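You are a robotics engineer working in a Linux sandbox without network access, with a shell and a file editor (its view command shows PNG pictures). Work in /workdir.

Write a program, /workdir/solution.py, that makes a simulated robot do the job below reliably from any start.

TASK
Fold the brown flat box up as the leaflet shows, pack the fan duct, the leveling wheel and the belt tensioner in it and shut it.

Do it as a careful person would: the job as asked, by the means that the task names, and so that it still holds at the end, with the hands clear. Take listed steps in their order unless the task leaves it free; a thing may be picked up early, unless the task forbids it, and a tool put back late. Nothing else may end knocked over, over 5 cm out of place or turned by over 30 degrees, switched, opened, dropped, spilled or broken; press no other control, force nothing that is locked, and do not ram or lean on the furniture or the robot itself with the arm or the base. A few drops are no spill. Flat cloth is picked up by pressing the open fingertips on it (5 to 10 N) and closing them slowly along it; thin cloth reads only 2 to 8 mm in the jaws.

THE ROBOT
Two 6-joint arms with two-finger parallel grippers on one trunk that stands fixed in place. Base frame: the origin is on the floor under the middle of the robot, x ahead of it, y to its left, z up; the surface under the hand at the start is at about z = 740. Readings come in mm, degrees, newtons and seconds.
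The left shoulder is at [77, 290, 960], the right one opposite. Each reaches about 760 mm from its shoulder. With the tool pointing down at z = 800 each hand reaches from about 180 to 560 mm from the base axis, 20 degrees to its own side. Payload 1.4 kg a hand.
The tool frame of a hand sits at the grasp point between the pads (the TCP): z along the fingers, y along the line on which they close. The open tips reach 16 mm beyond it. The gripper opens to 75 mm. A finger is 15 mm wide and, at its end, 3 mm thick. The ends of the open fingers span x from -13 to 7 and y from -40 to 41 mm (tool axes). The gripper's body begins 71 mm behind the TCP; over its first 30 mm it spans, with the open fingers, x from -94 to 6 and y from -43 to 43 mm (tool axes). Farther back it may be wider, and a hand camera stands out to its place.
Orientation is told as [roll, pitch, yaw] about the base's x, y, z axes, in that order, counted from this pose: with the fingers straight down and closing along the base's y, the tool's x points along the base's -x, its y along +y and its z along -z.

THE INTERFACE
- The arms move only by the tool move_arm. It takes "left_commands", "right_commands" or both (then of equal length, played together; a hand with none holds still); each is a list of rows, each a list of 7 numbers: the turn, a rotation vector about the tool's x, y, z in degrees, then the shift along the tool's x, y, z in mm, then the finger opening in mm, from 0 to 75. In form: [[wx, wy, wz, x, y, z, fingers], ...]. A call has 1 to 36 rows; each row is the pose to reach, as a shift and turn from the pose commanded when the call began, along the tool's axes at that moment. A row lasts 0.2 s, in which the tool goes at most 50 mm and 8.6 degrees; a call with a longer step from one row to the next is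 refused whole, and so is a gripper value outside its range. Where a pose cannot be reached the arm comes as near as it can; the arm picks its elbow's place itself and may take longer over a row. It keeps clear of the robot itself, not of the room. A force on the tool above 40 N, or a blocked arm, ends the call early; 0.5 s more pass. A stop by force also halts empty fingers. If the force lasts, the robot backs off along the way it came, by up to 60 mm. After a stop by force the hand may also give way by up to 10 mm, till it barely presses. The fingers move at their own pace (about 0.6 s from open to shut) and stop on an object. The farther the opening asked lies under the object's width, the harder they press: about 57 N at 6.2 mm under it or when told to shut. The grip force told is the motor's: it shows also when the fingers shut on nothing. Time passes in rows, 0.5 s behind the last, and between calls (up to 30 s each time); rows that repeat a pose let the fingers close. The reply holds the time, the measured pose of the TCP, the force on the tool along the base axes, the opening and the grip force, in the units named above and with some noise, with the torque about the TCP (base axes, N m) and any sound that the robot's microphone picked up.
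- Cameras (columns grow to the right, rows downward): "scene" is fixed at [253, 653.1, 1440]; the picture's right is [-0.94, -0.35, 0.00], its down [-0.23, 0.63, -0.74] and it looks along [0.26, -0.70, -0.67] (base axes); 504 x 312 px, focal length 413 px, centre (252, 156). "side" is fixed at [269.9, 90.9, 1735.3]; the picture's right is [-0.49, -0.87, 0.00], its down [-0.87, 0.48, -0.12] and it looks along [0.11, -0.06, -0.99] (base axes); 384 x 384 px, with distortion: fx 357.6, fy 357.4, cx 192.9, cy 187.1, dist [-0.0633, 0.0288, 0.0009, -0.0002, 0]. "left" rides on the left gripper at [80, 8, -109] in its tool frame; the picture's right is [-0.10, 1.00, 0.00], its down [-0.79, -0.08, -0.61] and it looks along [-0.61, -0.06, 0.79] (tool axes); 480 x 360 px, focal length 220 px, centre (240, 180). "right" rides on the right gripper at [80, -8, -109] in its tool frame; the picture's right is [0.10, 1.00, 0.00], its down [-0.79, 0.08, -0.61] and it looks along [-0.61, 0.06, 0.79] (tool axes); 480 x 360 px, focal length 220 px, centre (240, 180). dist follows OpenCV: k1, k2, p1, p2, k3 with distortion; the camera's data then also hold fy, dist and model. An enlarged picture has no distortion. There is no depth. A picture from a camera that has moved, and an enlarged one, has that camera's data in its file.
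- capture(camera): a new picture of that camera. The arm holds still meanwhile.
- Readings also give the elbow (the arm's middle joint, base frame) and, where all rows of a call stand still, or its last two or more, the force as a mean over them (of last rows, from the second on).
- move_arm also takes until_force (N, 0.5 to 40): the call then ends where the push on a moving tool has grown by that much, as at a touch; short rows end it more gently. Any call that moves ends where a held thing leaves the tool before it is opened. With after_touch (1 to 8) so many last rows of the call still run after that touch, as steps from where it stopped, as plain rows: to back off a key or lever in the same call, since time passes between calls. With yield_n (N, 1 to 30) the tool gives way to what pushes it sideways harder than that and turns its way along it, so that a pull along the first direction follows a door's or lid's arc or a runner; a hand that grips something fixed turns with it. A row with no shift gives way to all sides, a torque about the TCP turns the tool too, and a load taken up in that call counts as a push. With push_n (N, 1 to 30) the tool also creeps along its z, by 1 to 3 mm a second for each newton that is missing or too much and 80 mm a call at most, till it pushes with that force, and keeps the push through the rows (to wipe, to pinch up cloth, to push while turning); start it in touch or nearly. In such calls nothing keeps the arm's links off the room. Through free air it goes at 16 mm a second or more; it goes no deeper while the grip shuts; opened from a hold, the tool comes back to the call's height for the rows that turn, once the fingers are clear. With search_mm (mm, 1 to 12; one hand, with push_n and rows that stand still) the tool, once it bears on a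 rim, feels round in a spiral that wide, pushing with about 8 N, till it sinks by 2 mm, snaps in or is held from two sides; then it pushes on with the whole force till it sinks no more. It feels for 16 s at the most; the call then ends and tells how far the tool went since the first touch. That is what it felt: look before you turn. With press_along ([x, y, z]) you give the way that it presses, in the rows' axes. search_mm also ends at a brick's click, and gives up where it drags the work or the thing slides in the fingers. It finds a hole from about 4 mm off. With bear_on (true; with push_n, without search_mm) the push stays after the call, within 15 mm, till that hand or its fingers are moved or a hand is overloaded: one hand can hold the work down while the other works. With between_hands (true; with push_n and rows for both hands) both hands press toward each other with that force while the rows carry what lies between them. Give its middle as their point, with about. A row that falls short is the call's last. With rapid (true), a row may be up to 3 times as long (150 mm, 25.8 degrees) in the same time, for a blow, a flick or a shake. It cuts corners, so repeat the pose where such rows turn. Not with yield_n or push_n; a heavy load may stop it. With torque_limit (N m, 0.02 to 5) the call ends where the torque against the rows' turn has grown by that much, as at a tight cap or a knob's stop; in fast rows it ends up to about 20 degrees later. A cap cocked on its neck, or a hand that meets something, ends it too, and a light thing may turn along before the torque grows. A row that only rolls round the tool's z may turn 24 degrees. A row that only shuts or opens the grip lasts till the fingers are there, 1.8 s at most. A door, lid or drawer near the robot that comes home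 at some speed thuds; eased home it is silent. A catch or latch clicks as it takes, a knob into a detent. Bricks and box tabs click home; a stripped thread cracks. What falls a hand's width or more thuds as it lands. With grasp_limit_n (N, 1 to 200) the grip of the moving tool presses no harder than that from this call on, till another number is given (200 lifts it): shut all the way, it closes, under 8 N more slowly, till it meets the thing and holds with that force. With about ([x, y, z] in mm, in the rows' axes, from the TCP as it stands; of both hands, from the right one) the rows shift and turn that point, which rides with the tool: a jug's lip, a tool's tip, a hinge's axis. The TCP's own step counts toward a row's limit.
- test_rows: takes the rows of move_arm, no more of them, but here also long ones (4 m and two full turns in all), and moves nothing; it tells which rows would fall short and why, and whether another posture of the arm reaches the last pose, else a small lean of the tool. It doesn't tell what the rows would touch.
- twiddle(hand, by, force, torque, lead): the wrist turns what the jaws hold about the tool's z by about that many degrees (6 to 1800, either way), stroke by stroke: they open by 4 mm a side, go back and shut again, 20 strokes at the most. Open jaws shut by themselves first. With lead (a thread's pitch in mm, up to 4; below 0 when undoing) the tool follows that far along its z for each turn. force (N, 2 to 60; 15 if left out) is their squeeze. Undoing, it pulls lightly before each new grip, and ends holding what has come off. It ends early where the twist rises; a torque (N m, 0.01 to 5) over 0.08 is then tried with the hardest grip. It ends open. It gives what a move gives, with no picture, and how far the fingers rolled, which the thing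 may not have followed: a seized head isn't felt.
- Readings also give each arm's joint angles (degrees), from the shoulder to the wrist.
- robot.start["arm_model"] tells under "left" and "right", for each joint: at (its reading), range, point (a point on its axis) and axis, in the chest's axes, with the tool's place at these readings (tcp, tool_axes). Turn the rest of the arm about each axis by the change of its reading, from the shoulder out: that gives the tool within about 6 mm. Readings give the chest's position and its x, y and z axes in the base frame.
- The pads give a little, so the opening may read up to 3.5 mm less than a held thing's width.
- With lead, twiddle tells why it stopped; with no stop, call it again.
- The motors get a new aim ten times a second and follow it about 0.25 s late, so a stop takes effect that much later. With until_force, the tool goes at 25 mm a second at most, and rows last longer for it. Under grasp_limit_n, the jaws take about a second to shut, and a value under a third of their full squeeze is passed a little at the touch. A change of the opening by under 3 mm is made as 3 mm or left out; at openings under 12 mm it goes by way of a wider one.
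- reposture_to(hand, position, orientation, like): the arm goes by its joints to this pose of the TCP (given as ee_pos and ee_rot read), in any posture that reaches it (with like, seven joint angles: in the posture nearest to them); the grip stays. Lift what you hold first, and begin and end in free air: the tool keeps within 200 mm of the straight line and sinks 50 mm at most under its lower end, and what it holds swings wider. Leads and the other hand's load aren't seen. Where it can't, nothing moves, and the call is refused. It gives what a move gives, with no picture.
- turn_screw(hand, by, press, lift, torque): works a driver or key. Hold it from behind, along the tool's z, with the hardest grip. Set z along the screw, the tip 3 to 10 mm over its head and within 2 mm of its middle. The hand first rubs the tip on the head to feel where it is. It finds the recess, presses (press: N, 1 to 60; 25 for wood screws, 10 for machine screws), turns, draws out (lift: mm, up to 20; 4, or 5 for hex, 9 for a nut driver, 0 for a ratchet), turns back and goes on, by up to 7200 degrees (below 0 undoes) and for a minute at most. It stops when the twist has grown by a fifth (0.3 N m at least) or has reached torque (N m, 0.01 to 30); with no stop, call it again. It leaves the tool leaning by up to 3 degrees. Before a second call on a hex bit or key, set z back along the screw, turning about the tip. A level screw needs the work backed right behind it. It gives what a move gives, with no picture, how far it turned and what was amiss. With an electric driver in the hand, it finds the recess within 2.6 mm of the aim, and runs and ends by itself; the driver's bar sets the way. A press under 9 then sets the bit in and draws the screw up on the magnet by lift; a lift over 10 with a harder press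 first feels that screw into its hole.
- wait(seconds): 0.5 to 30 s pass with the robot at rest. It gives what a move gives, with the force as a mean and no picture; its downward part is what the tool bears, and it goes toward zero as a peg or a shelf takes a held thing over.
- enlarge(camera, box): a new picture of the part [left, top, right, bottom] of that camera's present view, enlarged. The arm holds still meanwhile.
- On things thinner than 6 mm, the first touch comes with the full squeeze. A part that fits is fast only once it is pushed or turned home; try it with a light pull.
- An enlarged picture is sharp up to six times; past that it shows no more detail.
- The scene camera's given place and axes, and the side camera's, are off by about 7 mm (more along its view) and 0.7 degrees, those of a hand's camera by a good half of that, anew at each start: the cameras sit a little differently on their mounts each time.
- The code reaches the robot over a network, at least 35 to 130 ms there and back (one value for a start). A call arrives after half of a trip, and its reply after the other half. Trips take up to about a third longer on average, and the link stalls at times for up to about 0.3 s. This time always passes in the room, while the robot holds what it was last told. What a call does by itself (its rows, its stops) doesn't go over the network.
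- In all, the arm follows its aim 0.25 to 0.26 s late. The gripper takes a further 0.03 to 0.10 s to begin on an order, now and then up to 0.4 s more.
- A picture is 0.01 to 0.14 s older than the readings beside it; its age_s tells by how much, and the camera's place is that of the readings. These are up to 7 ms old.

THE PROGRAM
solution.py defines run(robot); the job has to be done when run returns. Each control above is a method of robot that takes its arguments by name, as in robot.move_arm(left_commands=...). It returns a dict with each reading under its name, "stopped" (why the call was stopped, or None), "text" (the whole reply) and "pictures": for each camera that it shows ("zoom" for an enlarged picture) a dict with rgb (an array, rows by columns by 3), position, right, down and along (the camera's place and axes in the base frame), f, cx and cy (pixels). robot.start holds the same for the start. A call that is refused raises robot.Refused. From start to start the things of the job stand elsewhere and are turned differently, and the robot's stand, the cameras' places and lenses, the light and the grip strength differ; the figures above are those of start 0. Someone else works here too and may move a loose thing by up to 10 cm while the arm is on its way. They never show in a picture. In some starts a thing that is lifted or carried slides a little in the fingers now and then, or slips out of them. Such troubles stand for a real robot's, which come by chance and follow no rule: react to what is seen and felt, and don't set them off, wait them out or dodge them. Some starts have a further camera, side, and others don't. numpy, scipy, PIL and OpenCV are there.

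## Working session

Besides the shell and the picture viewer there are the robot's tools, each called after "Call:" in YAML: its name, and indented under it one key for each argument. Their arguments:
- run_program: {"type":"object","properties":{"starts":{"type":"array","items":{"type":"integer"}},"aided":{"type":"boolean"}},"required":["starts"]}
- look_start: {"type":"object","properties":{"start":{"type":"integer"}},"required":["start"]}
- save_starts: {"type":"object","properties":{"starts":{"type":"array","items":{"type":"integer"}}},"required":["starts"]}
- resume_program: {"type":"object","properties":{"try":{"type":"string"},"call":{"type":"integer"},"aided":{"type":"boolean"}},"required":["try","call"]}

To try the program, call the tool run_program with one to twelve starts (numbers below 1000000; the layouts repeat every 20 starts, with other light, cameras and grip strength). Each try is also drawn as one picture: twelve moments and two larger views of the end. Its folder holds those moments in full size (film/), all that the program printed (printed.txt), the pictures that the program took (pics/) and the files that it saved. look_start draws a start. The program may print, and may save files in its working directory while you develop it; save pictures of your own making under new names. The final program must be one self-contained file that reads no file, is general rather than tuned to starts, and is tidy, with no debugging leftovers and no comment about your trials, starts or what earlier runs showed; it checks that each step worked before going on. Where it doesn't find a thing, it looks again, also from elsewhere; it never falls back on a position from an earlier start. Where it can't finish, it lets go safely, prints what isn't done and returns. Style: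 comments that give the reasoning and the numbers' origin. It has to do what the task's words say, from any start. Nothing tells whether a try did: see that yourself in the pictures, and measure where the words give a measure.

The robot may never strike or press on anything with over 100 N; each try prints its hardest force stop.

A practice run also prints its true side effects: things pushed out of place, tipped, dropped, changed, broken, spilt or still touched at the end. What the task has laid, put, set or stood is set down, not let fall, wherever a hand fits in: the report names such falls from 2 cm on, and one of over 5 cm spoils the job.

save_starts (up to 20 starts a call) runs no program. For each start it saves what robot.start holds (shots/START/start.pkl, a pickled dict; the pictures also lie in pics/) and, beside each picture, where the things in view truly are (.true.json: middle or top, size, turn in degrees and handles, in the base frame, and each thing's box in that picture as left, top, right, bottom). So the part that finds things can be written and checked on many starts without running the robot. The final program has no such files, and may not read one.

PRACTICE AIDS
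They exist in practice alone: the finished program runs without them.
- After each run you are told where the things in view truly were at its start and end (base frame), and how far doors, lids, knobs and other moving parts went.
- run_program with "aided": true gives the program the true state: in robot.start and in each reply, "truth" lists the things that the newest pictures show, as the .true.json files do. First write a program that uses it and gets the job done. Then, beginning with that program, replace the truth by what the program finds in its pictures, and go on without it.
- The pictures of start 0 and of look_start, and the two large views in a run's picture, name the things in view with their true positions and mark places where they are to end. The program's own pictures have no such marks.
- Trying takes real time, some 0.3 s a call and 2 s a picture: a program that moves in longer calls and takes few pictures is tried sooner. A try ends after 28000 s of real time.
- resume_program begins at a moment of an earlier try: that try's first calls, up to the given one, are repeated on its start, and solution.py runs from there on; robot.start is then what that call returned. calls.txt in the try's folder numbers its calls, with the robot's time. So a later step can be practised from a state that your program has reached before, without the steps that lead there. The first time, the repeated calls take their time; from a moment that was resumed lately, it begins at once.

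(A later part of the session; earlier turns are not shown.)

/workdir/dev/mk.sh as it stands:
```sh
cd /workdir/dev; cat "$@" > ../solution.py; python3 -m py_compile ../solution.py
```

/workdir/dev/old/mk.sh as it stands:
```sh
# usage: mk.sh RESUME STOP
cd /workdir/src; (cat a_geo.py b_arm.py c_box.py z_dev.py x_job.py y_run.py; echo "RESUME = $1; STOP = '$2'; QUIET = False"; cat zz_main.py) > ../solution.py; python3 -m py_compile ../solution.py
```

```bash
cd /workdir; ls; wc -l src/*; cat src/mk.sh; cat dev/show.sh
```

```text
__pycache__
dev
mos.py
pics
runs
shots
solution.py
src
start0
tr.py
v
  112 src/a_geo.py
  184 src/b_arm.py
   89 src/c_box.py
  364 src/d_eyes.py
   78 src/e_parts.py
  281 src/f_worker.py
  574 src/g_job.py
   15 src/h_run.py
    5 src/mk.sh
  126 src/z_dev.py
 1828 total
# usage: mk.sh final | mk.sh RESUME STOP   (RESUME: None or "('try', step)")
cd /workdir/src
if [ "$1" = final ]; then cat [a-h]_*.py > ../solution.py
else (cat [a-g]_*.py z_dev.py; echo "RESUME = $1; STOP = $2") > ../solution.py; fi
python3 -m py_compile ../solution.py
# show.sh RUN_startN from to   (steps)
awk -v a="$2" -v b="$3" '/^== /{p=($2>=a && $2<=b)} p' /workdir/runs/$1/dev.txt | sed -E 's/ *!!stopped: stopped in/ !!/; s/\(the readings are from.*//; s/:[0-9]+<[a-z_]+:[0-9]+//; s/ 0\.[0-9]s$//; s/ +/ /g; s/F\(/(/g' | cut -c1-${4:-170}
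```

```bash
cd /workdir; cat src/a_geo.py src/b_arm.py
```

```text
"""Fold the flat brown mailer box as its leaflet shows, pack three printer parts in it and shut it.

The order is the leaflet's: sides up, ears in, front wall up and over till its tabs click, back wall up, the lid's
wings and flap in, parts in, lid shut. The hand cameras track the box, the angle of each crease and the errors of
the arms all at once; each step is aimed by a look before it, checked by a look after it, and tried again if need be.
Lengths are in mm, angles in degrees and forces in N.
"""
import re
from collections import namedtuple
from contextlib import suppress
from functools import partial

import cv2
import numpy as np
from scipy.optimize import least_squares
from scipy.spatial import ConvexHull
from scipy.spatial.transform import Rotation

X, Y, Z = np.eye(3)
DOWN = np.diag([-1.0, 1.0, -1.0])       # the tool's axes with the fingers straight down
HANDS = ('left', 'right')
OTHER = {'left': 'right', 'right': 'left'}
SIDE = {'left': 1, 'right': -1}
TABLE = 740.0
TIP = 16.0                              # the fingertips lie this far beyond the TCP


class Snag(Exception):
    """A move was cut short or a thing was not where it should be: let go, look and try again."""


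class Trouble(Exception):
    """A step did not work, and trying again did not help."""


# ---------------------------------------------------------------- geometry

def unit(v):
    v = np.asarray(v, float)
    return v / np.linalg.norm(v)


def cos_sin(deg):
    return np.cos(np.radians(deg)), np.sin(np.radians(deg))


def turn(vector):
    """Rotation matrix of a rotation vector in degrees."""
    return cv2.Rodrigues(np.radians(np.asarray(vector, float)))[0]


def rot(axis, deg):
    return turn(unit(axis) * deg)


def turn_of(R):
    """Rotation vector, in degrees, of a rotation matrix."""
    return np.degrees(Rotation.from_matrix(R).as_rotvec())


def pose(p=(0, 0, 0), R=np.eye(3)):
    T = np.eye(4)
    T[:3, :3], T[:3, 3] = R, p
    return T


def inv(T):
    return pose(-T[:3, :3].T @ T[:3, 3], T[:3, :3].T)


def apply(T, p):
    return np.asarray(p, float) @ T[:3, :3].T + T[:3, 3]


def blend(A, B, s):
    return pose(A[:3, 3] + s * (B[:3, 3] - A[:3, 3]), A[:3, :3] @ turn(s * turn_of(A[:3, :3].T @ B[:3, :3])))


def frame(z, x):
    z = unit(z)
    x = unit(np.asarray(x, float) - z * np.dot(x, z))
    return np.column_stack([x, np.cross(z, x), z])


def on_table(x, y, yaw):
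    return pose([x, y, TABLE], rot(Z, yaw))


def yaw_of(T):
    return np.degrees(np.arctan2(T[1, 0], T[0, 0]))


def leaning(toward, deg, yaw=0.0):
    """Tool axes: fingers down and turned by yaw, then the wrist tipped toward a level direction."""
    return rot(np.cross(Z, toward), deg) @ rot(Z, yaw) @ DOWN


def apart(A, B):
    """The mm and the degrees between two poses."""
    step = inv(A) @ B
    return np.array([np.linalg.norm(step[:3, 3]), np.linalg.norm(turn_of(step[:3, :3]))])


def tip_at(tip, R):
    """The tool pose that has the fingertips at this point."""
    return pose(np.asarray(tip, float) - TIP * R[:, 2], R)


def backed(T, mm):
    return T @ pose([0, 0, -mm])


# ---------------------------------------------------------------- the arms

JOINTS = [0, 1, 3, 4, 5, 6]                         # the third joint never moves
STIFFNESS = np.array([75, 75, 75, 13, 12, 12.0])    # N m/rad: measured torque over lag of each joint
ELBOW = 36          # the least bend; with a straighter elbow the hand strays by centimetres from its reading


class Arm:
    """Kinematics of one arm, and the command that makes its soft joints give a wanted force."""

    def __init__(self, start, hand):
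        model = start['arm_model'][hand]
        self.chest = pose(start['chest position'], np.array(start['chest axes']).T)
        self.zero = self.latest = np.array(model['at'])[JOINTS]
        self.range = np.array(model['range'])[JOINTS] + [2, -2]
        self.range[2, 0] = ELBOW
        self.points = np.array(model['point'])[JOINTS]
        self.axes = np.array([unit(model['axis'][j]) for j in JOINTS])
        self.tool = pose(model['tcp'], frame(model['tool_axes'][2], model['tool_axes'][0]))
        self.shoulder = apply(self.chest, self.points[0])

    def forward(self, q):
        """Tool pose and Jacobian (mm and rad per rad) at the joint angles q."""
        T, points, axes = self.chest, [], []
        for point, axis, angle in zip(self.points, self.axes, q - self.zero):
            points.append(apply(T, point))
            axes.append(T[:3, :3] @ axis)
            R = turn(axis * angle)
            T = T @ pose(point - R @ point, R)
        T = T @ self.tool
        return T, np.vstack([np.cross(axes, T[:3, 3] - np.array(points)).T, np.array(axes).T])

    def solve(self, T, q, lever=200.0):
        """Joint angles for the pose T, starting from q, and by how many mm they miss it (a radian counts as lever)."""
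        weight = np.array([1, 1, 1, lever, lever, lever])
        for _ in range(60):
            now, J = self.forward(q)
            error = np.r_[T[:3, 3] - now[:3, 3], np.radians(turn_of(T[:3, :3] @ now[:3, :3].T))] * weight
            J = J * weight[:, None]
            for _ in range(3):      # a joint that would go past its stop is left out, and the others make up for it
                step = np.degrees(np.linalg.solve(J.T @ J + 25 * np.eye(6), J.T @ error))
                J[:, np.where(step < 0, q <= self.range[:, 0], q >= self.range[:, 1])] = 0
            if np.abs(step).max() < 0.01:
                break
            q = np.clip(q + step * min(1, 20 / np.abs(step).max()), self.range[:, 0], self.range[:, 1])
        return q, np.linalg.norm(error)

    def nearest(self, T, q):
        """Like solve; but out of reach the tool leans rather than misses its place."""
        q, miss = self.solve(T, q)
        return (self.solve(T, q, 40.0)[0] if miss > 0.3 else q), miss

    def posture(self, T):
        """Elbow-up joint angles for the pose T, or for the nearest pose that they allow."""
        found = [self.nearest(T, self.latest)]
        if found[0][1] > 0.3:
            wrist = apply(T, [-44, 0, -200]) - self.shoulder
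            heading = -np.degrees(np.arctan2(wrist[1], wrist[0]))
            found += [self.nearest(T, np.array([heading, 20, 88, 70, 90, roll])) for roll in (70, -70)]
        self.latest = min(found, key=lambda one: round(one[1] / 3))[0]
        return self.latest

    def sway(self, q):
        """Shift (mm) and turn (degrees) of the tool for each of its errors.

        They are: a degree in each joint, a mm along each axis at the arm's foot, and a mm and a degree
        along each axis at the tool.
        """
        J = self.forward(q)[1]
        return np.c_[np.r_[np.radians(J[:3]), J[3:]], np.eye(6, 3), np.eye(6)]

    def pushing(self, T, force):
        """The pose to command so that the tool rests at T while its tips push with this force."""
        q = self.posture(T)
        torque = self.forward(q)[1].T @ np.r_[force, np.cross(TIP * T[:3, 2], force)] / 1000
        return self.forward(q + np.degrees(torque / STIFFNESS))[0]


class Hands:
    """Moves both hands through absolute poses and keeps the last readings."""

    def __init__(self, robot):
        self.robot, self.last = robot, robot.start
        self.arm = {h: Arm(robot.start, h) for h in HANDS}
        self.command = {h: (self.read(h), self.gap(h)) for h in HANDS}
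        self.adrift = set()     # the hands whose commanded pose is not known exactly
        self.clicks = 0

    def read(self, hand):
        roll, pitch, yaw = self.last[hand + '_ee_rot']
        return pose(self.last[hand + '_ee_pos'], rot(Z, yaw) @ rot(Y, pitch) @ rot(X, roll) @ DOWN)

    def joints(self, hand):
        return np.array(self.last[hand + '_joint angles'])[JOINTS]

    def gap(self, hand):
        return self.last[hand + '_finger_gap']

    def keep(self, reply):
        self.last = reply
        self.clicks += str(reply.get('heard')).count('click')

    def wait(self, seconds):
        self.keep(self.robot.wait(seconds=seconds))

    def go(self, paths, mm=30.0, deg=7.0, rest=0, resumes=4, **options):
        """Play {hand: [(pose, opening), ...]} together in rows of at most mm and deg, then rest for some rows."""
        reachable = {h: self.within_reach(h, r) for h, r in self.in_steps(paths, mm, deg).items()}
        # Near a straight elbow a short way takes a wide swing of the joints; at over 7 degrees a row the arm sways.
        swings = np.max([swing for _, swing in reachable.values()], axis=0)
        rows = self.in_steps({h: r for h, (r, _) in reachable.items()}, 49, 8.4, np.ceil(swings / 7))
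        rows = {h: r + r[-1:] * rest for h, r in rows.items()}
        count = max(map(len, rows.values()))
        for first in range(0, count, 36):
            commands = {h + '_commands': [self.row(h, *row) for row in r[first:first + 36]] for h, r in rows.items()}
            self.keep(self.robot.move_arm(**commands, **options))
            short = {key.split()[0]: text for key, text in self.last.items() if 'out of reach' in key}
            trouble = self.last['stopped'] or ' '.join(short.values())
            named = re.search(r'row (\d+)', trouble)
            last = min(first + (int(named.group(1)) if named else 36), count) - 1
            self.command.update({h: r[last] for h, r in rows.items()})
            if not trouble:
                continue
            ahead = {h: rows[h][last:] if h in rows else [self.command[h]] for h in HANDS}
            if self.last['stopped']:
                # A stop makes the measured poses the commanded ones, for both hands. Card that slides off a
                # finger gives a stop, too; then the move goes on, and the look after it tells what came of it.
                slight, reset = 'left the tool' in trouble, HANDS
            else:
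                slight = all(float(miss) < 9 for miss in re.findall(r'([\d.]+) (?:mm|degrees)', trouble))
                reset = () if slight else short
                self.adrift.update(short)
            self.command.update({h: (self.read(h), self.command[h][1]) for h in reset})
            if not (slight and resumes):
                raise Snag(trouble)
            return self.go(ahead, mm, deg, 0, resumes - 1, **options)

    def anchor(self, hand):
        """Rows are relative, so one that fell short leaves an offset. This takes it out; call it in free air."""
        if hand in self.adrift:
            T = self.command[hand][0]
            with suppress(self.robot.Refused):
                self.keep(self.robot.reposture_to(
                    hand=hand, position=T[:3, 3].tolist(), like=self.last[hand + '_joint angles'],
                    orientation=Rotation.from_matrix(T[:3, :3] @ DOWN).as_euler('xyz', degrees=True).tolist()))
                self.adrift.remove(hand)

    def in_steps(self, paths, mm, deg, least=None):
        """The paths cut into rows of at most mm and deg, equally many for each hand."""
        count = max(map(len, paths.values()))
        paths = {h: [self.command[h]] + p + p[-1:] * (count - len(p)) for h, p in paths.items()}
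        rows = {h: [] for h in paths}
        for i, n in enumerate(np.ones(count) if least is None else least):
            n = int(max(1, n, *(np.ceil(max(apart(p[i][0], p[i + 1][0]) / [mm, deg])) for p in paths.values())))
            for h, p in paths.items():
                (A, a), (B, b) = p[i:i + 2]
                rows[h] += [(blend(A, B, k / n), a + (b - a) * k / n) for k in range(1, n + 1)]
        return rows

    def within_reach(self, hand, rows):
        """The rows, each moved to the nearest pose that the joints allow; and how far each swings the upper arm."""
        arm, out = self.arm[hand], []
        joints = [arm.nearest(self.command[hand][0], self.joints(hand))[0]]
        for T, gap in rows:
            q, miss = arm.nearest(T, joints[-1])
            out.append((arm.forward(q)[0] if miss > 0.3 else T, gap))
            joints.append(q)
        return out, np.abs(np.diff(joints, axis=0))[:, :3].max(1)

    def row(self, hand, T, gap):
        step = inv(self.command[hand][0]) @ T
        return [float(v) for v in (*turn_of(step[:3, :3]), *step[:3, 3], np.clip(gap, 0, 75))]

    def way_to(self, hand, goal, level):
        """A way up, across at level(x, y) and down to the goal. It is even in the joints, so the wrist unwinds."""
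        def raised(T):
            return pose([*T[:2, 3], max(T[2, 3], level(T[:2, 3]))], T[:3, :3])
        arm, (start, gap) = self.arm[hand], self.command[hand]
        if all(apart(start, goal[0]) < [45, 25]):
            return [goal]
        first, last = arm.solve(start, self.joints(hand))[0], arm.posture(goal[0])
        across = [(raised(arm.forward(first + s * (last - first))[0]), gap + s * (goal[1] - gap))
                  for s in np.linspace(0, 1, 7)[1:-1]]
        return [(raised(start), gap)] + across + [goal]
```

```bash
cd /workdir; cat src/f_worker.py
```

```text
# ---------------------------------------------------------------- working on the box

PARKS = {'left': pose([290, 420, 975], DOWN), 'right': pose([330, -170, 950], DOWN)}
NO_FORCE = (0, 0, 0)

# The room on the table (box frame) that the card and the fingers round it need while the box is flat, while its
# front lies flat, while that is folded over, and after that. The tray must stay outside it.
FLAT_ROOM = both_halves([(-162, 82), (-120, 127), (-20, 150), (40, 150), (215, 115), (270, 62)])
FRONT_ROOM = both_halves([(-174, 25), (-162, 82), (275, 115)])
WALL_ROOM = both_halves([(-112, 85), (275, 115)])
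BOX_ROOM = both_halves([(-85, 95), (110, 95)])


class Worker:
    """Puts fingers where they are meant to be on the box, moves the box about, looks, and tries again."""

    def __init__(self, robot):
        self.hands = Hands(robot)
        self.eyes = Eyes(robot, self.hands)
        self.go, self.wait, self.angles = self.hands.go, self.hands.wait, self.eyes.angles
        self.cases = [{}]       # the angles that the step under way may leave behind
        self.held = None        # the left tool's pose on the box while it holds it by a wall
        self.tray = self.first_tray = np.zeros((0, 2))
        self.places = {}        # where each part was last seen

    # ---- hands

    def at(self, hand, T, gap, force=NO_FORCE, box=None):
        """The row that truly brings the tool to the pose T of the box frame, where it pushes with this force."""
        box = self.eyes.box() if box is None else box
        return self.hands.arm[hand].pushing(self.eyes.reading_for(hand, box @ T), box[:3, :3] @ force), gap

    def aim(self, hand, tip, R, force=NO_FORCE, gap=0.0, finger=0):
        """Like at, for a fingertip: that on the tool's +y side (finger=1), the other (-1) or their middle (0)."""
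        return self.at(hand, tip_at(tip - R[:, 1] * finger * gap / 2, R), gap, force)

    def reaches(self, hand, T, box=None):
        """Whether the tool gets to the pose T of the box frame with 4 degrees of the elbow's bend to spare."""
        box = self.eyes.box() if box is None else box
        return self.hands.arm[hand].posture(self.eyes.reading_for(hand, box @ T))[2] > ELBOW + 4

    def tip(self, hand, finger=0):
        return apply(inv(self.eyes.box()) @ self.eyes.tool(hand), [0, finger * self.hands.gap(hand) / 2, TIP])

    def steer(self, hand, legs, gain, trim=NO_FORCE, **options):
        """Play legs of aims (tip, R, force, gap, finger); each makes up for a share of the last one's miss."""
        for leg in legs:
            self.go({hand: [self.aim(hand, np.add(tip, trim), *more) for tip, *more in leg]}, **options)
            trim = trim + gain * (leg[-1][0] - self.tip(hand, *leg[-1][4:]))
            trim *= 25 / max(np.linalg.norm(trim), 25)
        return trim

    def holder(self, hand, spot, toward, lean, yaw):
        """Rows for a hand that holds the card down with its shut fingers: by height, press and sideways push."""
        def row(z, press=0.0, push=NO_FORCE):
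            return self.aim(hand, [*spot, z], leaning(toward, lean, yaw), push - press * Z)
        return row

    @staticmethod
    def landing(row, press, z=CARD):
        """The way down to the height z, by row(z, press). The last of it is slow: 50 mm/s strikes with 40 N.

        The press grows only in touch, for in the air it would throw the soft arm off.
        """
        return [row(z + up) for up in (20, 15, 11, 7, 3.5, 0)] + [
            row(z, n) for n in (1.5, 3, 4.5, 6, 9, 13, 18) if n < press] + [row(z, press)]

    def travel(self, **goals):
        """Take hands to rows through the air, with their tips 45 mm over the parts and over any card near by."""
        rim = apply(self.eyes.box(), rim_at(self.angles()))

        def level(spot):
            off = np.maximum(np.linalg.norm(rim[:, :2] - spot, axis=1) - 110, 0)       # a hand is 110 mm in radius
            return max((rim[:, 2] - off).max(), TABLE + 30) + 45 + TIP
        self.go({h: self.hands.way_to(h, goal, level) for h, goal in goals.items()}, mm=45, deg=8)
        for hand in goals:
            self.hands.anchor(hand)

    def park(self, hand):
        if any(apart(self.hands.command[hand][0], PARKS[hand]) > 10):
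            self.travel(**{hand: (PARKS[hand], 75)})

    def let_go(self):
        """Open the fingers a little and draw them back along themselves."""
        self.held = None
        for hand in HANDS:
            T, gap = self.hands.read(hand), min(self.hands.gap(hand) + 20, 75)
            with suppress(Snag):
                self.go({hand: [(T, gap), (T, gap), (backed(T, 55), gap)]}, grasp_limit_n=200)

    # ---- eyes

    def look(self, hands=HANDS, slack=1.0):
        if not self.eyes.look(hands, self.cases, slack):
            raise Snag('the box is not where it was')
        self.cases = [{}]

    def approach(self, **aims):
        """Bring hands to the rows that their functions give, and look from there till they are truly there."""
        before = self.eyes.box()
        for _ in range(3):
            goals = {h: aim() for h, aim in aims.items()}
            self.travel(**goals)
            self.look(list(aims))
            if any(apart(before, self.eyes.box()) > [30, 12]):
                raise Snag('the box has moved')
            if all(all(apart(goals[h][0], aim()[0]) < [9, 5]) for h, aim in aims.items()):
                break

    def find_box(self, stray=(168, 60)):
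        """Look for the box from above where it last was, and then from elsewhere."""
        self.park('right')
        x, y = np.clip(self.eyes.box()[:2, 3], [320, 130], [420, 330])
        for dx, dy in ((-40, 0), (-40, 140), (50, -30), (-70, 60)):
            self.travel(left=(pose([x + dx, y + dy, 980], DOWN), 75))
            if self.eyes.look(HANDS, self.cases, 10, stray):
                self.cases = [{}]
                return
        raise Trouble('the box is nowhere to be seen')

    def find_part(self, name):
        """Look for a part in the last pictures, and then from several places along the table."""
        for spot in (None, (330, -170), (400, -60), (300, 20), (380, -300)):
            if spot:
                self.park('left')
                self.travel(right=(pose([*spot, 950], DOWN), 75))
                self.eyes.snap('right')
            for picture in self.eyes.pictures[::-1]:
                found = part_in(self.eyes, picture, name)
                if found:
                    self.places[name] = found[0]
                    return
        raise Trouble(f'the {name} is nowhere to be seen')

    def survey(self):
        """Calibrate the cameras by the fingertips, and find the blank, the parts and their tray."""
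        for hand in HANDS:
            views = self.eyes.snap(hand)
            for x, y in ((290, 260), (270, 350), (350, 420), (400, 260)):
                if self.eyes.calibrate(views):
                    break
                self.travel(**{hand: (pose([x, SIDE[hand] * y, 950], DOWN), 75)})
                views = views + self.eyes.snap(hand)
        self.eyes.expect(Eyes.BOX, [360, 130, 0], 1)        # the middle of the search, which spans the arms' reach
        self.find_box(stray=(252, 180))
        for name in PARTS:
            self.find_part(name)
        near = np.mean([T[:2, 3] for T in self.places.values()], axis=0)
        self.tray = self.first_tray = np.vstack([near, *(tray_in(self.eyes, p, near) for p in self.eyes.pictures)])

    # ---- moving the box

    def crowded(self, box, room, margin):
        planes = ConvexHull(room).equations
        tray = (self.tray - box[:2, 3]) @ box[:2, :2]
        return ((tray @ planes[:, :2].T + planes[:, 2]).max(1) < margin).any()

    def cleared(self, place, room):
        """This place (x, y, yaw) for the box, moved to the left till the tray is 9 mm outside the room."""
        place = np.array(place, float)
        while self.crowded(on_table(*place), room, 9):
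            place[1] += 3
        return place

    def way(self, places, room):
        """The box's places from where it is through these, in quarters, each clear of the tray."""
        way = [self.eyes.state[Eyes.BOX]]
        for place in places:
            way += [self.cleared(step, room) for step in np.linspace(way[-1], place, 5)[1:]]
        return way

    def slide(self, places, room):
        """Slide the box through these places with the left hand, which grips it."""
        way = self.way(places, room)
        rows = [self.at('left', self.held, 0, box=on_table(*step)) for step in way[1:]]
        try:
            self.go({'left': rows}, mm=25, deg=6, rest=1)
        finally:
            box = self.eyes.tool('left') @ inv(self.held)
            self.eyes.expect(Eyes.BOX, [*box[:2, 3], way[-1][2] + yaw_of(inv(on_table(*way[-1])) @ box)], [10, 10, 4])

    def drag(self, place, room, press=13):
        """Move the flat blank with a hand pressing on each side; one hand alone slips when it tries to turn it."""
        # On a turned blank the spot that is nearer to the stand shifts away from it. A bent side is spared.
        spots = {h: np.clip(s * self.eyes.state[2], 0, 40) * X + s * (96 if self.angles()[h + ' side'] < 7 else 40) * Y
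                 for h, s in SIDE.items()}

        def row(h, z, press=0.0, ahead=np.zeros(3), box=None, lead=0.0):
            """The card rubs on the table with about 0.45 of the press."""
            tip = apply(self.eyes.box() if box is None else box, spots[h] + z * Z) + lead * ahead
            return self.at(h, tip_at(tip, leaning(SIDE[h] * Y, 25)), 0, press * (0.45 * ahead - Z), np.eye(4))

        def pulling(h, before, box, lead=8.0):
            """A fingertip that drags trails its reading by 8 mm."""
            ahead = apply(box, spots[h]) - apply(before, spots[h])
            return row(h, CARD, press, ahead / max(np.linalg.norm(ahead), 3), box, lead)

        def lagging(h):
            ahead = apply(boxes[-1], spots[h]) - apply(boxes[-2], spots[h])
            miss = apply(boxes[-1], spots[h]) - apply(self.eyes.tool(h), TIP * Z)
            return np.clip(8 + miss @ ahead / max(np.linalg.norm(ahead), 3), 0, 25)
        self.approach(**{h: partial(row, h, 70) for h in HANDS})
        self.go({h: self.landing(partial(row, h), press) for h in HANDS})
        way = self.way([place], room)
        boxes = [on_table(*step) for step in way]
        self.go({h: [pulling(h, *pair) for pair in zip(boxes, boxes[1:])] for h in HANDS}, mm=15, rest=1)
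        self.go({h: [pulling(h, *boxes[-2:], 8 + lagging(h))] for h in HANDS}, mm=8, rest=1)      # for a rougher table
        self.eyes.expect(Eyes.BOX, way[-1], [10, 10, 5])
        self.go({h: [row(h, CARD, press), row(h, 8), row(h, 70)] for h in HANDS})
        self.look()

    def take(self, grip):
        """Grip a wall of the box with the left hand."""
        self.approach(left=lambda: self.at('left', backed(grip, 55), 40))
        self.go({'left': [self.at('left', grip, 40), self.at('left', grip, 0)]}, mm=25, rest=2)
        self.held = grip

    def release(self, slack=3.0):
        grip, self.held = self.held, None
        self.go({'left': [(self.hands.command['left'][0], 30)] * 2 + [self.at('left', backed(grip, 65), 30)]}, mm=25)
        self.look(['left'], slack)

    def carry(self, place, room):
        """Move the box by a side wall, and keep hold of it.

        The wrist turns far enough for the left wall up to a yaw of about 100 degrees, and for the right one
        from 60 on. A box that turns its lid to the robot goes round by a wide way, so the lid clears the stand.
        """
        yaw = self.eyes.state[2]
        if self.held is None and max(yaw, place[2]) < 100:
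            wall = panel_frame('left side', self.angles())
            self.take(tip_at(apply(wall, [24, 0, 0]), leaning(Y, 90 - self.angles()['left side'])))
        elif self.held is None:
            self.take(tip_at([-20, -81.5, 20], leaning(Y, 0, 180)))
        round_about = [np.array(via) for via in ((450, 230, 150), (450, 250, 200))
                       if min(yaw, place[2]) + 10 < via[2] < max(yaw, place[2]) - 10]
        self.slide(round_about[::1 if place[2] > yaw else -1] + [place], room)

    def clear_away(self):
        """Park the right hand, and see from there where the tray is now."""
        self.park('right')
        if self.eyes.state[2] < 150:        # turned farther, the raised lid casts a shadow that passes for tray
            self.tray = np.vstack([self.first_tray, tray_in(self.eyes, self.eyes.snap('right')[0], self.first_tray[0])])

    def move_box(self, place, room):
        """See to it that the box lies free at about this place, where both hands reach what comes next."""
        for _ in range(4):
            box = self.eyes.box()
            there = all(apart(box, on_table(*self.cleared(place, room))) < [22, 9]) and box[0, 3] > place[0] - 12
            if there and self.held is None and not self.crowded(box, room, 0):
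                return
            self.clear_away()
            if min(self.angles()[h + ' side'] for h in HANDS) < 55:
                self.drag(self.cleared(place, room), room)
            else:
                self.carry(self.cleared(place, room), room)
                self.release()
        raise Snag('the box does not get to its place')

    def achieve(self, what, done, step, *where):
        """Do a step, with the box where it needs it, till the pictures show that it has worked."""
        lost = False
        for _ in range(8):
            try:
                if lost:
                    self.let_go()
                    self.find_box()
                    lost = False
                if not done():
                    if where:
                        self.move_box(*where)
                    step()
                if done():
                    return
                print(f'{what}: not yet')
            except Snag as snag:
                print(f'{what}: {snag}')
                lost = True
        raise Trouble(f'could not {what}')
```

```bash
cd /workdir; sed -n 1,300p src/g_job.py
```

```text
# ---------------------------------------------------------------- the job
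# Creases spring back: a fold keeps a third of its angle if that is small, and 0.6 of it if it is large and held
# for some seconds. So each is bent far beyond its mark. A crease yields at about 1.7 N mm for each mm of its
# length; that gives the moments below.

HOLD = 24.0     # N with which one hand keeps the blank from sliding while the other pushes on an edge
LOCKED = {'front wall': 89, 'wall top': 85, 'inner wall': 94,
          'left side': 89, 'right side': 89, 'left front ear': 90, 'right front ear': 90}


class Job(Worker):
    """The steps of the leaflet. Coordinates are in the box frame."""
    seatings = 0
    foothold = -59.5        # the fingers guide the flap in if they stand on the front wall between x = -64 and -55.5

    def outcomes(self, name, angles, *also):
        """Note the angles that a crease may be left at, and the creases that may change a little with it."""
        self.cases = [{name: a, **{other: self.angles()[other] for other in also}} for a in angles]

    # ---- sides

    def by_edge(self, hand):
        """The rows that lift a flat side by pressing on its edge: approach, way in, arc and way out."""
        s = SIDE[hand]

        def finger(y, z, force=NO_FORCE):
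            return self.aim(hand, [0, s * y, z], leaning(s * Y, 12), np.multiply(force, [1, s, 1]), 50, s)

        def way_in():
            return (self.landing(lambda z, n=0: finger(138, z, -n * Z), 4, -1),
                    [finger(124, -1, [0, -4, -4]), finger(120, -1, [0, -12, -4])])

        def arc(a, share=1.0):
            (c, n), lift, press = cos_sin(a), 1 + min(0.12 * a, 2), 12 * share
            return finger(-86 + 206 * c, 1 + 206 * n, [0, -press * c - lift * n, -press * n + lift * c])
        return finger, way_in, arc

    def from_under(self, hand):
        """Like by_edge, for a side that is bent up: the shut fingers bear on its outer face, near its crease."""
        s, name, R = SIDE[hand], hand + ' side', leaning(SIDE[hand] * Y, 42)

        def finger(y, z):
            return self.aim(hand, [0, s * y, z], R)

        def way_in():
            return [finger(138, z) for z in (30, 30, 26, 22, 18, 14, 10, SCOOP)], [arc(0)]

        def arc(a, share=1.0):
            bent, hinge = self.angles()[name], inv(folded({OTHER[hand] + ' side': a})[OTHER[hand] + ' side'])
            tip = apply(panel_frame(name, {name: bent + 4}), [np.interp(bent, [45, 70], [22, 12]), 0, -4])
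            force = share * np.array([0, -s * np.interp(bent, [20, 50, 75], [3, 5, 10]), min(a / 6, 2.5)])
            return self.aim(hand, apply(hinge, [*tip[:2], max(tip[2], SCOOP)]), R, hinge[:3, :3] @ force)
        return finger, way_in, arc

    def start_side(self, other):
        """Give a side crease a first bend, so that a finger gets under its edge.

        No finger gets under flat card. So this side is held down, and the other hand lifts the opposite one:
        the whole blank hinges up on the held side's crease.
        """
        hand, name = OTHER[other], other + ' side'
        holder = self.holder(other, [0, SIDE[other] * 96], SIDE[other] * Y, 25, 0)
        finger, way_in, arc = (self.from_under if self.started(hand) else self.by_edge)(hand)
        self.approach(**{other: lambda: holder(70), hand: lambda: finger(140, 70)})
        self.outcomes(name, (19, 0), hand + ' side', other + ' lid wing')
        down, inward = way_in()
        self.go({other: self.landing(holder, HOLD), hand: down})
        self.go({other: [holder(CARD, HOLD), holder(CARD, HOLD, 4 * SIDE[hand] * Y)], hand: inward}, mm=12)
        self.go({hand: [arc(a) for a in np.linspace(0, 54, 10)]}, mm=12)
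        self.wait(3)
        self.go({hand: [arc(a) for a in (40, 30, 20)] + [arc(12, 0.25), finger(140, 55)]}, mm=25)
        self.go({other: [holder(8), holder(70)], hand: [finger(140, 70)]})
        self.look(slack=12)

    def started(self, which):
        """At 13 degrees a side's edge is 10 mm over the table."""
        return self.angles()[which + ' side'] > 13

    def side_up(self, hand):
        """Slip the shut fingers under a side, and push it up and far over while the bottom is held."""
        s, other, name = SIDE[hand], OTHER[hand], hand + ' side'
        holder = self.holder(other, [0, -s * 15], -s * Y, 25, 0)

        def finger(y, z):
            return self.aim(hand, [0, s * y, z], leaning(s * Y, 33))

        def arc(a):
            R = leaning(s * Y, np.interp(a, [45, 80, 105, 140], [33, 14, 12, 30]))
            moment = np.clip((a - first) / 14, 0, 1) * np.interp(a, [35, 60, 75, 90], [150, 210, 210, 175])
            return bearing(name, {name: a}, name, 43.5, np.interp(a, [100, 135], [27, 31]), R, moment)
        if not self.started(hand):
            return self.start_side(hand)
        self.approach(**{other: lambda: holder(70), hand: lambda: finger(140, 70)})
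        first = self.angles()[name]
        self.outcomes(name, (80, 55, 25, 5), hand + ' front ear', hand + ' back ear')
        self.go({other: self.landing(holder, HOLD) + [holder(CARD, HOLD, 3 * s * Y)],
                 hand: [finger(138, z) for z in (30, 30, 26, 22, 18, 14, 10, SCOOP)]
                 + [finger(y, SCOOP) for y in (132, 123, 114)]})
        trim = self.steer(hand, [[arc(a) for a in (min(first + 8, 35), 40, 55, 65, 75)]], 0.8 * Z, mm=10)
        self.steer(hand, [[arc(a) for a in leg] for leg in ((90, 105, 118), (133, 148), (156,))],
                   0.4 * Y + 0.8 * Z, trim, mm=10)
        self.wait(3.5)
        self.go({hand: [finger(70, 30), finger(90, 40), finger(115, 45), finger(115, 70)],
                 other: [holder(CARD, HOLD)]}, mm=25)
        self.go({other: [holder(8), holder(70)]})
        self.look(slack=5)

    # ---- ears

    def ear_in(self, which, end):
        """Sweep an ear round with the side of the shut fingers: the left hand at the back, the right at the front."""
        name, hand = f'{which} {end} ear', 'left' if end == 'back' else 'right'
        if end == 'back':
            holder = self.holder('right', [-48, 15], -X, 32, -90)
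        else:
            holder = self.holder('left', [25, 25], X, 25, -90)
        fingers = np.array([[x, y * (2.3 + 0.17 * d), -d] for d in np.linspace(0, 26, 5)
                            for x in (7, -5 - 1.1 * d) for y in (1, -1)])       # the corners of their last 26 mm

        def arc(a, off=0.0):
            angles = {**self.angles(), name: a}
            inward = panel_frame(name, angles)[:3, 2]
            # The fingers lean off the ear and bear on it low down, lest they tip the soft side over with it.
            # At the left front ear they lean less at first, for the stand is near.
            lean = np.interp(a, [0, 70], [6 if name == 'left front ear' else 14, 14])
            toward = (X * (10 if end == 'back' else -22) - lean * inward) * [1, 1, 0]
            R = leaning(toward, np.linalg.norm(toward), 0 if end == 'back' else SIDE[which] * np.clip(a, 0, 75))
            point, force = bending(name, angles, name, 34, CARD / 2 + off, 0 if off else 55 * np.clip(a / 30, 0, 1))
            corners = fingers @ R.T
            foremost = np.average(corners, axis=0, weights=np.exp(corners @ inward / 2))
            return point - [*foremost[:2], 10], R, force

        def above(a, off):
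            tip, R, _ = arc(a, off)
            return self.aim(hand, [*tip[:2], 75], R)
        first = np.clip(self.angles()[name] - 10, 0, 40)
        # A front ear is to rest at about 72 degrees: then it presses on the front wall, clear of the inner wall.
        peak = (148 if end == 'back' else 134) + 10 * (first > 30)
        self.approach(**{OTHER[hand]: lambda: holder(70), hand: lambda: above(first, 23)})
        self.outcomes(name, (0.55 * peak, 45, 5), which + ' side')
        self.go({OTHER[hand]: self.landing(holder, 14), hand: [above(first, 23), self.aim(hand, *arc(first, 13))]})
        legs = np.linspace(first, 60, 4), (80, 95, peak - 28), (peak - 14, peak)
        self.steer(hand, [[arc(a) for a in leg] for leg in legs], 0.6, mm=14)
        self.wait(3)
        away = [self.aim(hand, *arc(peak - 12, 10)), above(peak - 12, 10)]
        if end == 'back':       # from there the hand's own fingers would hide the ear
            away.append(self.aim(hand, [135, SIDE[which] * 45, 90], leaning(X, 10)))
        self.go({hand: away, OTHER[hand]: [holder(CARD, 14), holder(8), holder(70)]}, mm=25)
        self.look(slack=3)

    # ---- front

    def front_bend(self):
        """The angle of the double crease between the front wall and the inner wall."""
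        return self.angles()['wall top'] + self.angles()['inner wall']

    def front_edge(self):
        return apply(panel_frame('inner wall', self.angles()), [42, 0, -CARD / 2])

    def front_cases(self, *outcomes):
        """The cases for these angles of the three front creases; the sides and the ears may change a little."""
        now = {name: self.angles()[name] for name in LOCKED}
        return [{**now, 'front wall': a, 'wall top': b, 'inner wall': c} for a, b, c in outcomes]

    def start_front(self):
        """Press on the inner wall's edge and lift it by friction, so that a finger gets under it afterwards."""
        holder = self.holder('left', [25, 25], X, 25, -90)

        def edge(x, z, push=0.0, lift=0.0):
            return np.array([x, 0, z]), leaning(-X, 3, -90), [push, 0, lift], 50, -1

        def finger(*values):
            return self.aim('right', *edge(*values))
        self.approach(left=lambda: holder(70), right=lambda: finger(-170, 70))
        self.cases = [{'front wall': a / 8, 'wall top': a, 'inner wall': a / 4} for a in (20, 0, 45)]
        self.go({'left': self.landing(holder, HOLD),
                 'right': self.landing(lambda z, n=0: finger(-169, z, 0, -n), 4, -1)})
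        self.go({'left': [holder(CARD, HOLD), holder(CARD, HOLD, -5 * X)],
                 'right': [finger(-158, -1, 4, -4), finger(-154, -1, 14, -4)]}, mm=12)
        # The edge's own way round the double crease. Pressed with 15 N, that yields when the edge is 38 mm high;
        # any higher, the fingertip slips off. It gives way all at once, so the press grows by small steps.
        trim = self.steer('right', [[edge(x, z, 14, -1) for x, z in ((-155, 3), (-155, 9), (-152, 17), (-148, 25))]],
                          0.6, mm=6)
        for x, z in [(-143, 32), (-138, 36)] + [(-130, 38)] * 6:
            if self.tip('right', -1)[0] < -128:
                trim = self.steer('right', [[edge(x, z, 13, -1)]], 0.4, trim, mm=4)
        self.wait(2.5)
        self.go({'right': [finger(-145, 52), finger(-170, 58), finger(-170, 70)],
                 'left': [holder(CARD, HOLD), holder(8), holder(70)]}, mm=25)
        self.look(slack=5)

    def front_up(self):
        """Pinch the inner wall by its faces, and pull the front wall up by it."""
        holder = self.holder('left', [0, 25], X, 25, -90)

        def outer(x, z, push=0.0):
            return self.aim('right', [x, 0, z], leaning(-X, 33, -90), [push, 0, push / 2], 40, -1)

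        def grip(a, slope, r=20):
            """The front wall at the angle a, and the fingers along the inner wall, which has this slope."""
            tip = apply(panel_frame('inner wall', {'front wall': a, 'wall top': slope - a}), [r, 0, 0])
            return tip_at(tip, leaning(-X, 90 - slope, -90))

        def pinching(a, slope, moment=0.0, gap=0.0, r=20, thrust=0.0):
            force = bending('front wall', {'front wall': a}, 'wall top', 0, 0, moment)[1]
            force -= thrust * panel_frame('front wall', {'front wall': a})[:3, 0]
            return self.at('right', grip(a, slope, r), gap, force)
        if self.front_edge()[2] < 10.5:
            return self.start_front()
        self.approach(left=lambda: holder(70), right=lambda: outer(self.front_edge()[0] - 15, 70))
        x, _, z = self.front_edge()
        z, first = max(z - 15, SCOOP), self.angles()['front wall']
        self.cases = self.front_cases((46, 24, 4), (25, 30, 4), (3, 40, 4), (3, 20, 4))
        self.go({'left': self.landing(holder, HOLD) + [holder(CARD, HOLD, -3 * X)],
                 'right': [outer(x - 15, z + up) for up in (23, 23, 19, 15, 11, 7, 3, 0)]
                 + [outer(x - 15 + ahead, z) for ahead in (8, 16, 24)] + [outer(x + 14, z + 2, 2)]})
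        first = max(first, 8)       # the front wall gives elastically
        self.go({'right': [pinching(first, 57, 60, 14), pinching(first, 57, 60)]}, mm=6, rest=3)
        if self.front_bend() < 20:
            # It is still too stiff to be rolled later. The thrust along the front wall makes the lower crease
            # of the two give way, as it must for the inner wall to clear the ears.
            self.go({'right': [pinching(15, slope, -60, thrust=12) for slope in (57, 92)]}, mm=6, deg=4)
            self.wait(2)
        # The inner wall stays 8 degrees ahead of the front wall, so the double crease keeps its bend for later.
        # They go as far as the arm reaches, which is less where the tray keeps the box far off.
        steepest = next((slope for slope in range(93, 75, -2) if self.reaches('right', grip(slope - 8, slope))), 75)
        arc = ((20, 78, 130), (40, 90, 220), (60, 93, 300), (steepest - 8, 93, 380))
        self.go({'right': [pinching(a, min(slope, steepest), moment) for a, slope, moment in arc if a > first]},
                mm=8, deg=4)
        self.wait(4)
        rest = 0.6 * (steepest - 8)
        self.go({'right': [pinching(rest + 15, steepest - 3), pinching(rest, rest + 28),
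                           pinching(rest, rest + 28, gap=36), pinching(rest, rest + 28, gap=36, r=65)],
                 'left': [holder(CARD, HOLD)] * 3 + [holder(8)]}, mm=12)
        self.go({'left': [holder(70)], 'right': [outer(-150, 100)]})
        self.look(slack=5)

    def front_raised(self):
        return self.angles()['front wall'] > 30

    def front_over(self):
        """Push the front wall upright, roll the inner wall over the ears, and pinch the two together."""
        holder = self.holder('left', [25, 25], X, 25, -90)

        def finger(x, z, lean, gap=0.0, press=0.0, y=0.0):
            return self.aim('right', [x, y, z], leaning(-X, lean, -90), -press * Z, gap, 1)

        def rising(a):
            load = np.clip((a - first) / 14, 0, 1)
            angles = {'front wall': a, 'wall top': max(bent - 18, 0) + 8 * load, 'inner wall': 8 * load}
            R = leaning(-X, np.interp(a, [30, 70], [33, 20]), -90)
            return *bearing('front wall', angles, 'inner wall', 42, reach, R, 230 * load), 20 + 38 * load, 1

        def rolling(wall, a, gap, lean):
            """The inner finger rolls the inner wall by a degrees, while the outer one stays behind the front wall."""
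            P = panel_frame('inner wall', {'front wall': wall, 'wall top': a / 2, 'inner wall': a / 2})
            force = np.maximum(P[:3, 2] * np.interp(a, [45, 100], [4.5, 8]), [0, -8, -8])
            return apply(P, [28, 0, -2.5]) - [1.5, 0, 1.5], leaning(-X, lean, -90), force, gap, 1
        self.approach(left=lambda: holder(70), right=lambda: finger(-150, 80, 33))
        first, bent = self.angles()['front wall'], self.front_bend()
        # The more the double crease is bent, the nearer to it the push must be for the front wall to rise.
        reach = np.interp(bent, [30, 60], [26, 8])
        self.cases = [LOCKED] + self.front_cases((60, 60, 30), (52, 30, 15))
        hold = self.landing(holder, HOLD) + [holder(CARD, HOLD, -3 * X)]
        if bent > 75:       # it has sprung open again: the outer finger sets the front wall up
            self.go({'left': hold, 'right': [finger(-71, 95, 30, 40), finger(-71, 53, 30, 40)]}, mm=20)
            trim, legs = NO_FORCE, [[rolling(88, 80, 40, 30)]]
        else:
            self.go({'left': hold, 'right': [self.aim('right', *rising(first - 15))]})
            legs = np.linspace(first, 86, 5)[1:].reshape(2, 2)
            trim = self.steer('right', [[rising(a) for a in leg] for leg in legs], 0.8, mm=10)
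            trim = np.clip(trim, -6, 6)     # any more is the finger's sliding on the card, not the arm's error
            legs = [[rolling(85, max(a, bent), 58, 20) for a in leg] for leg in ((36, 50), (65, 80))]
        trim = self.steer('right', legs, 0.7, trim, mm=8, deg=3, rest=1)
        # The inner wall drags the ears along and may land on them; they slip back when the front wall is rocked.
        for wall in (84, 76, 72):
            legs = [rolling(wall, 186 - wall, 58, 15)], [rolling(88, 110, 45, 12), rolling(90, 120, 36, 8)]
            y = self.steer('right', legs, 0.8, trim, mm=8, deg=3, rest=1)[1]
            for row in (finger(-37, 23, 4, 31, 8, y), finger(-37, 13, 2, 31, 2, y)):
                self.go({'right': [row]}, mm=6, deg=3, rest=2)
            rolled = self.tip('right')[2] < 28
            if rolled:
                break
        # As the pinch eases, the fingers slide down the walls and wipe the tabs into their slots.
        for top in (14, 22, 22):
            if not rolled or self.hands.clicks >= 2:
                break
            self.go({'right': [finger(-56, top, 2, 16, 0, y)]}, mm=6, deg=3, rest=1, grasp_limit_n=200)
            self.go({'right': [finger(-64, top, 2, 0, 0, y)]}, rest=2)
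            rolled = self.hands.gap('right') > 6        # both walls and the ears between them read 8 to 12
            for squeeze, z, press in ((25, top, 4), (12, top - 4, 8), (8, 5, 10), (8, 3, 12))[:4 * rolled]:
                self.go({'right': [finger(-64, z, 2, 0, press, y)]}, mm=6, rest=3, grasp_limit_n=squeeze)
        z, gap = (8, 20) if rolled else (self.tip('right')[2] + 5, 60)
        self.go({'right': [finger(-53, z, 2, gap, 0, y)]}, mm=7, rest=2, grasp_limit_n=200)
        self.go({'right': [finger(-48, z + 7, 2, gap + 10), finger(-48, 85 if rolled else 105, 2, gap + 10)],
                 'left': [holder(CARD, HOLD), holder(8), holder(70)]}, mm=20)
        self.look(slack=5)
```

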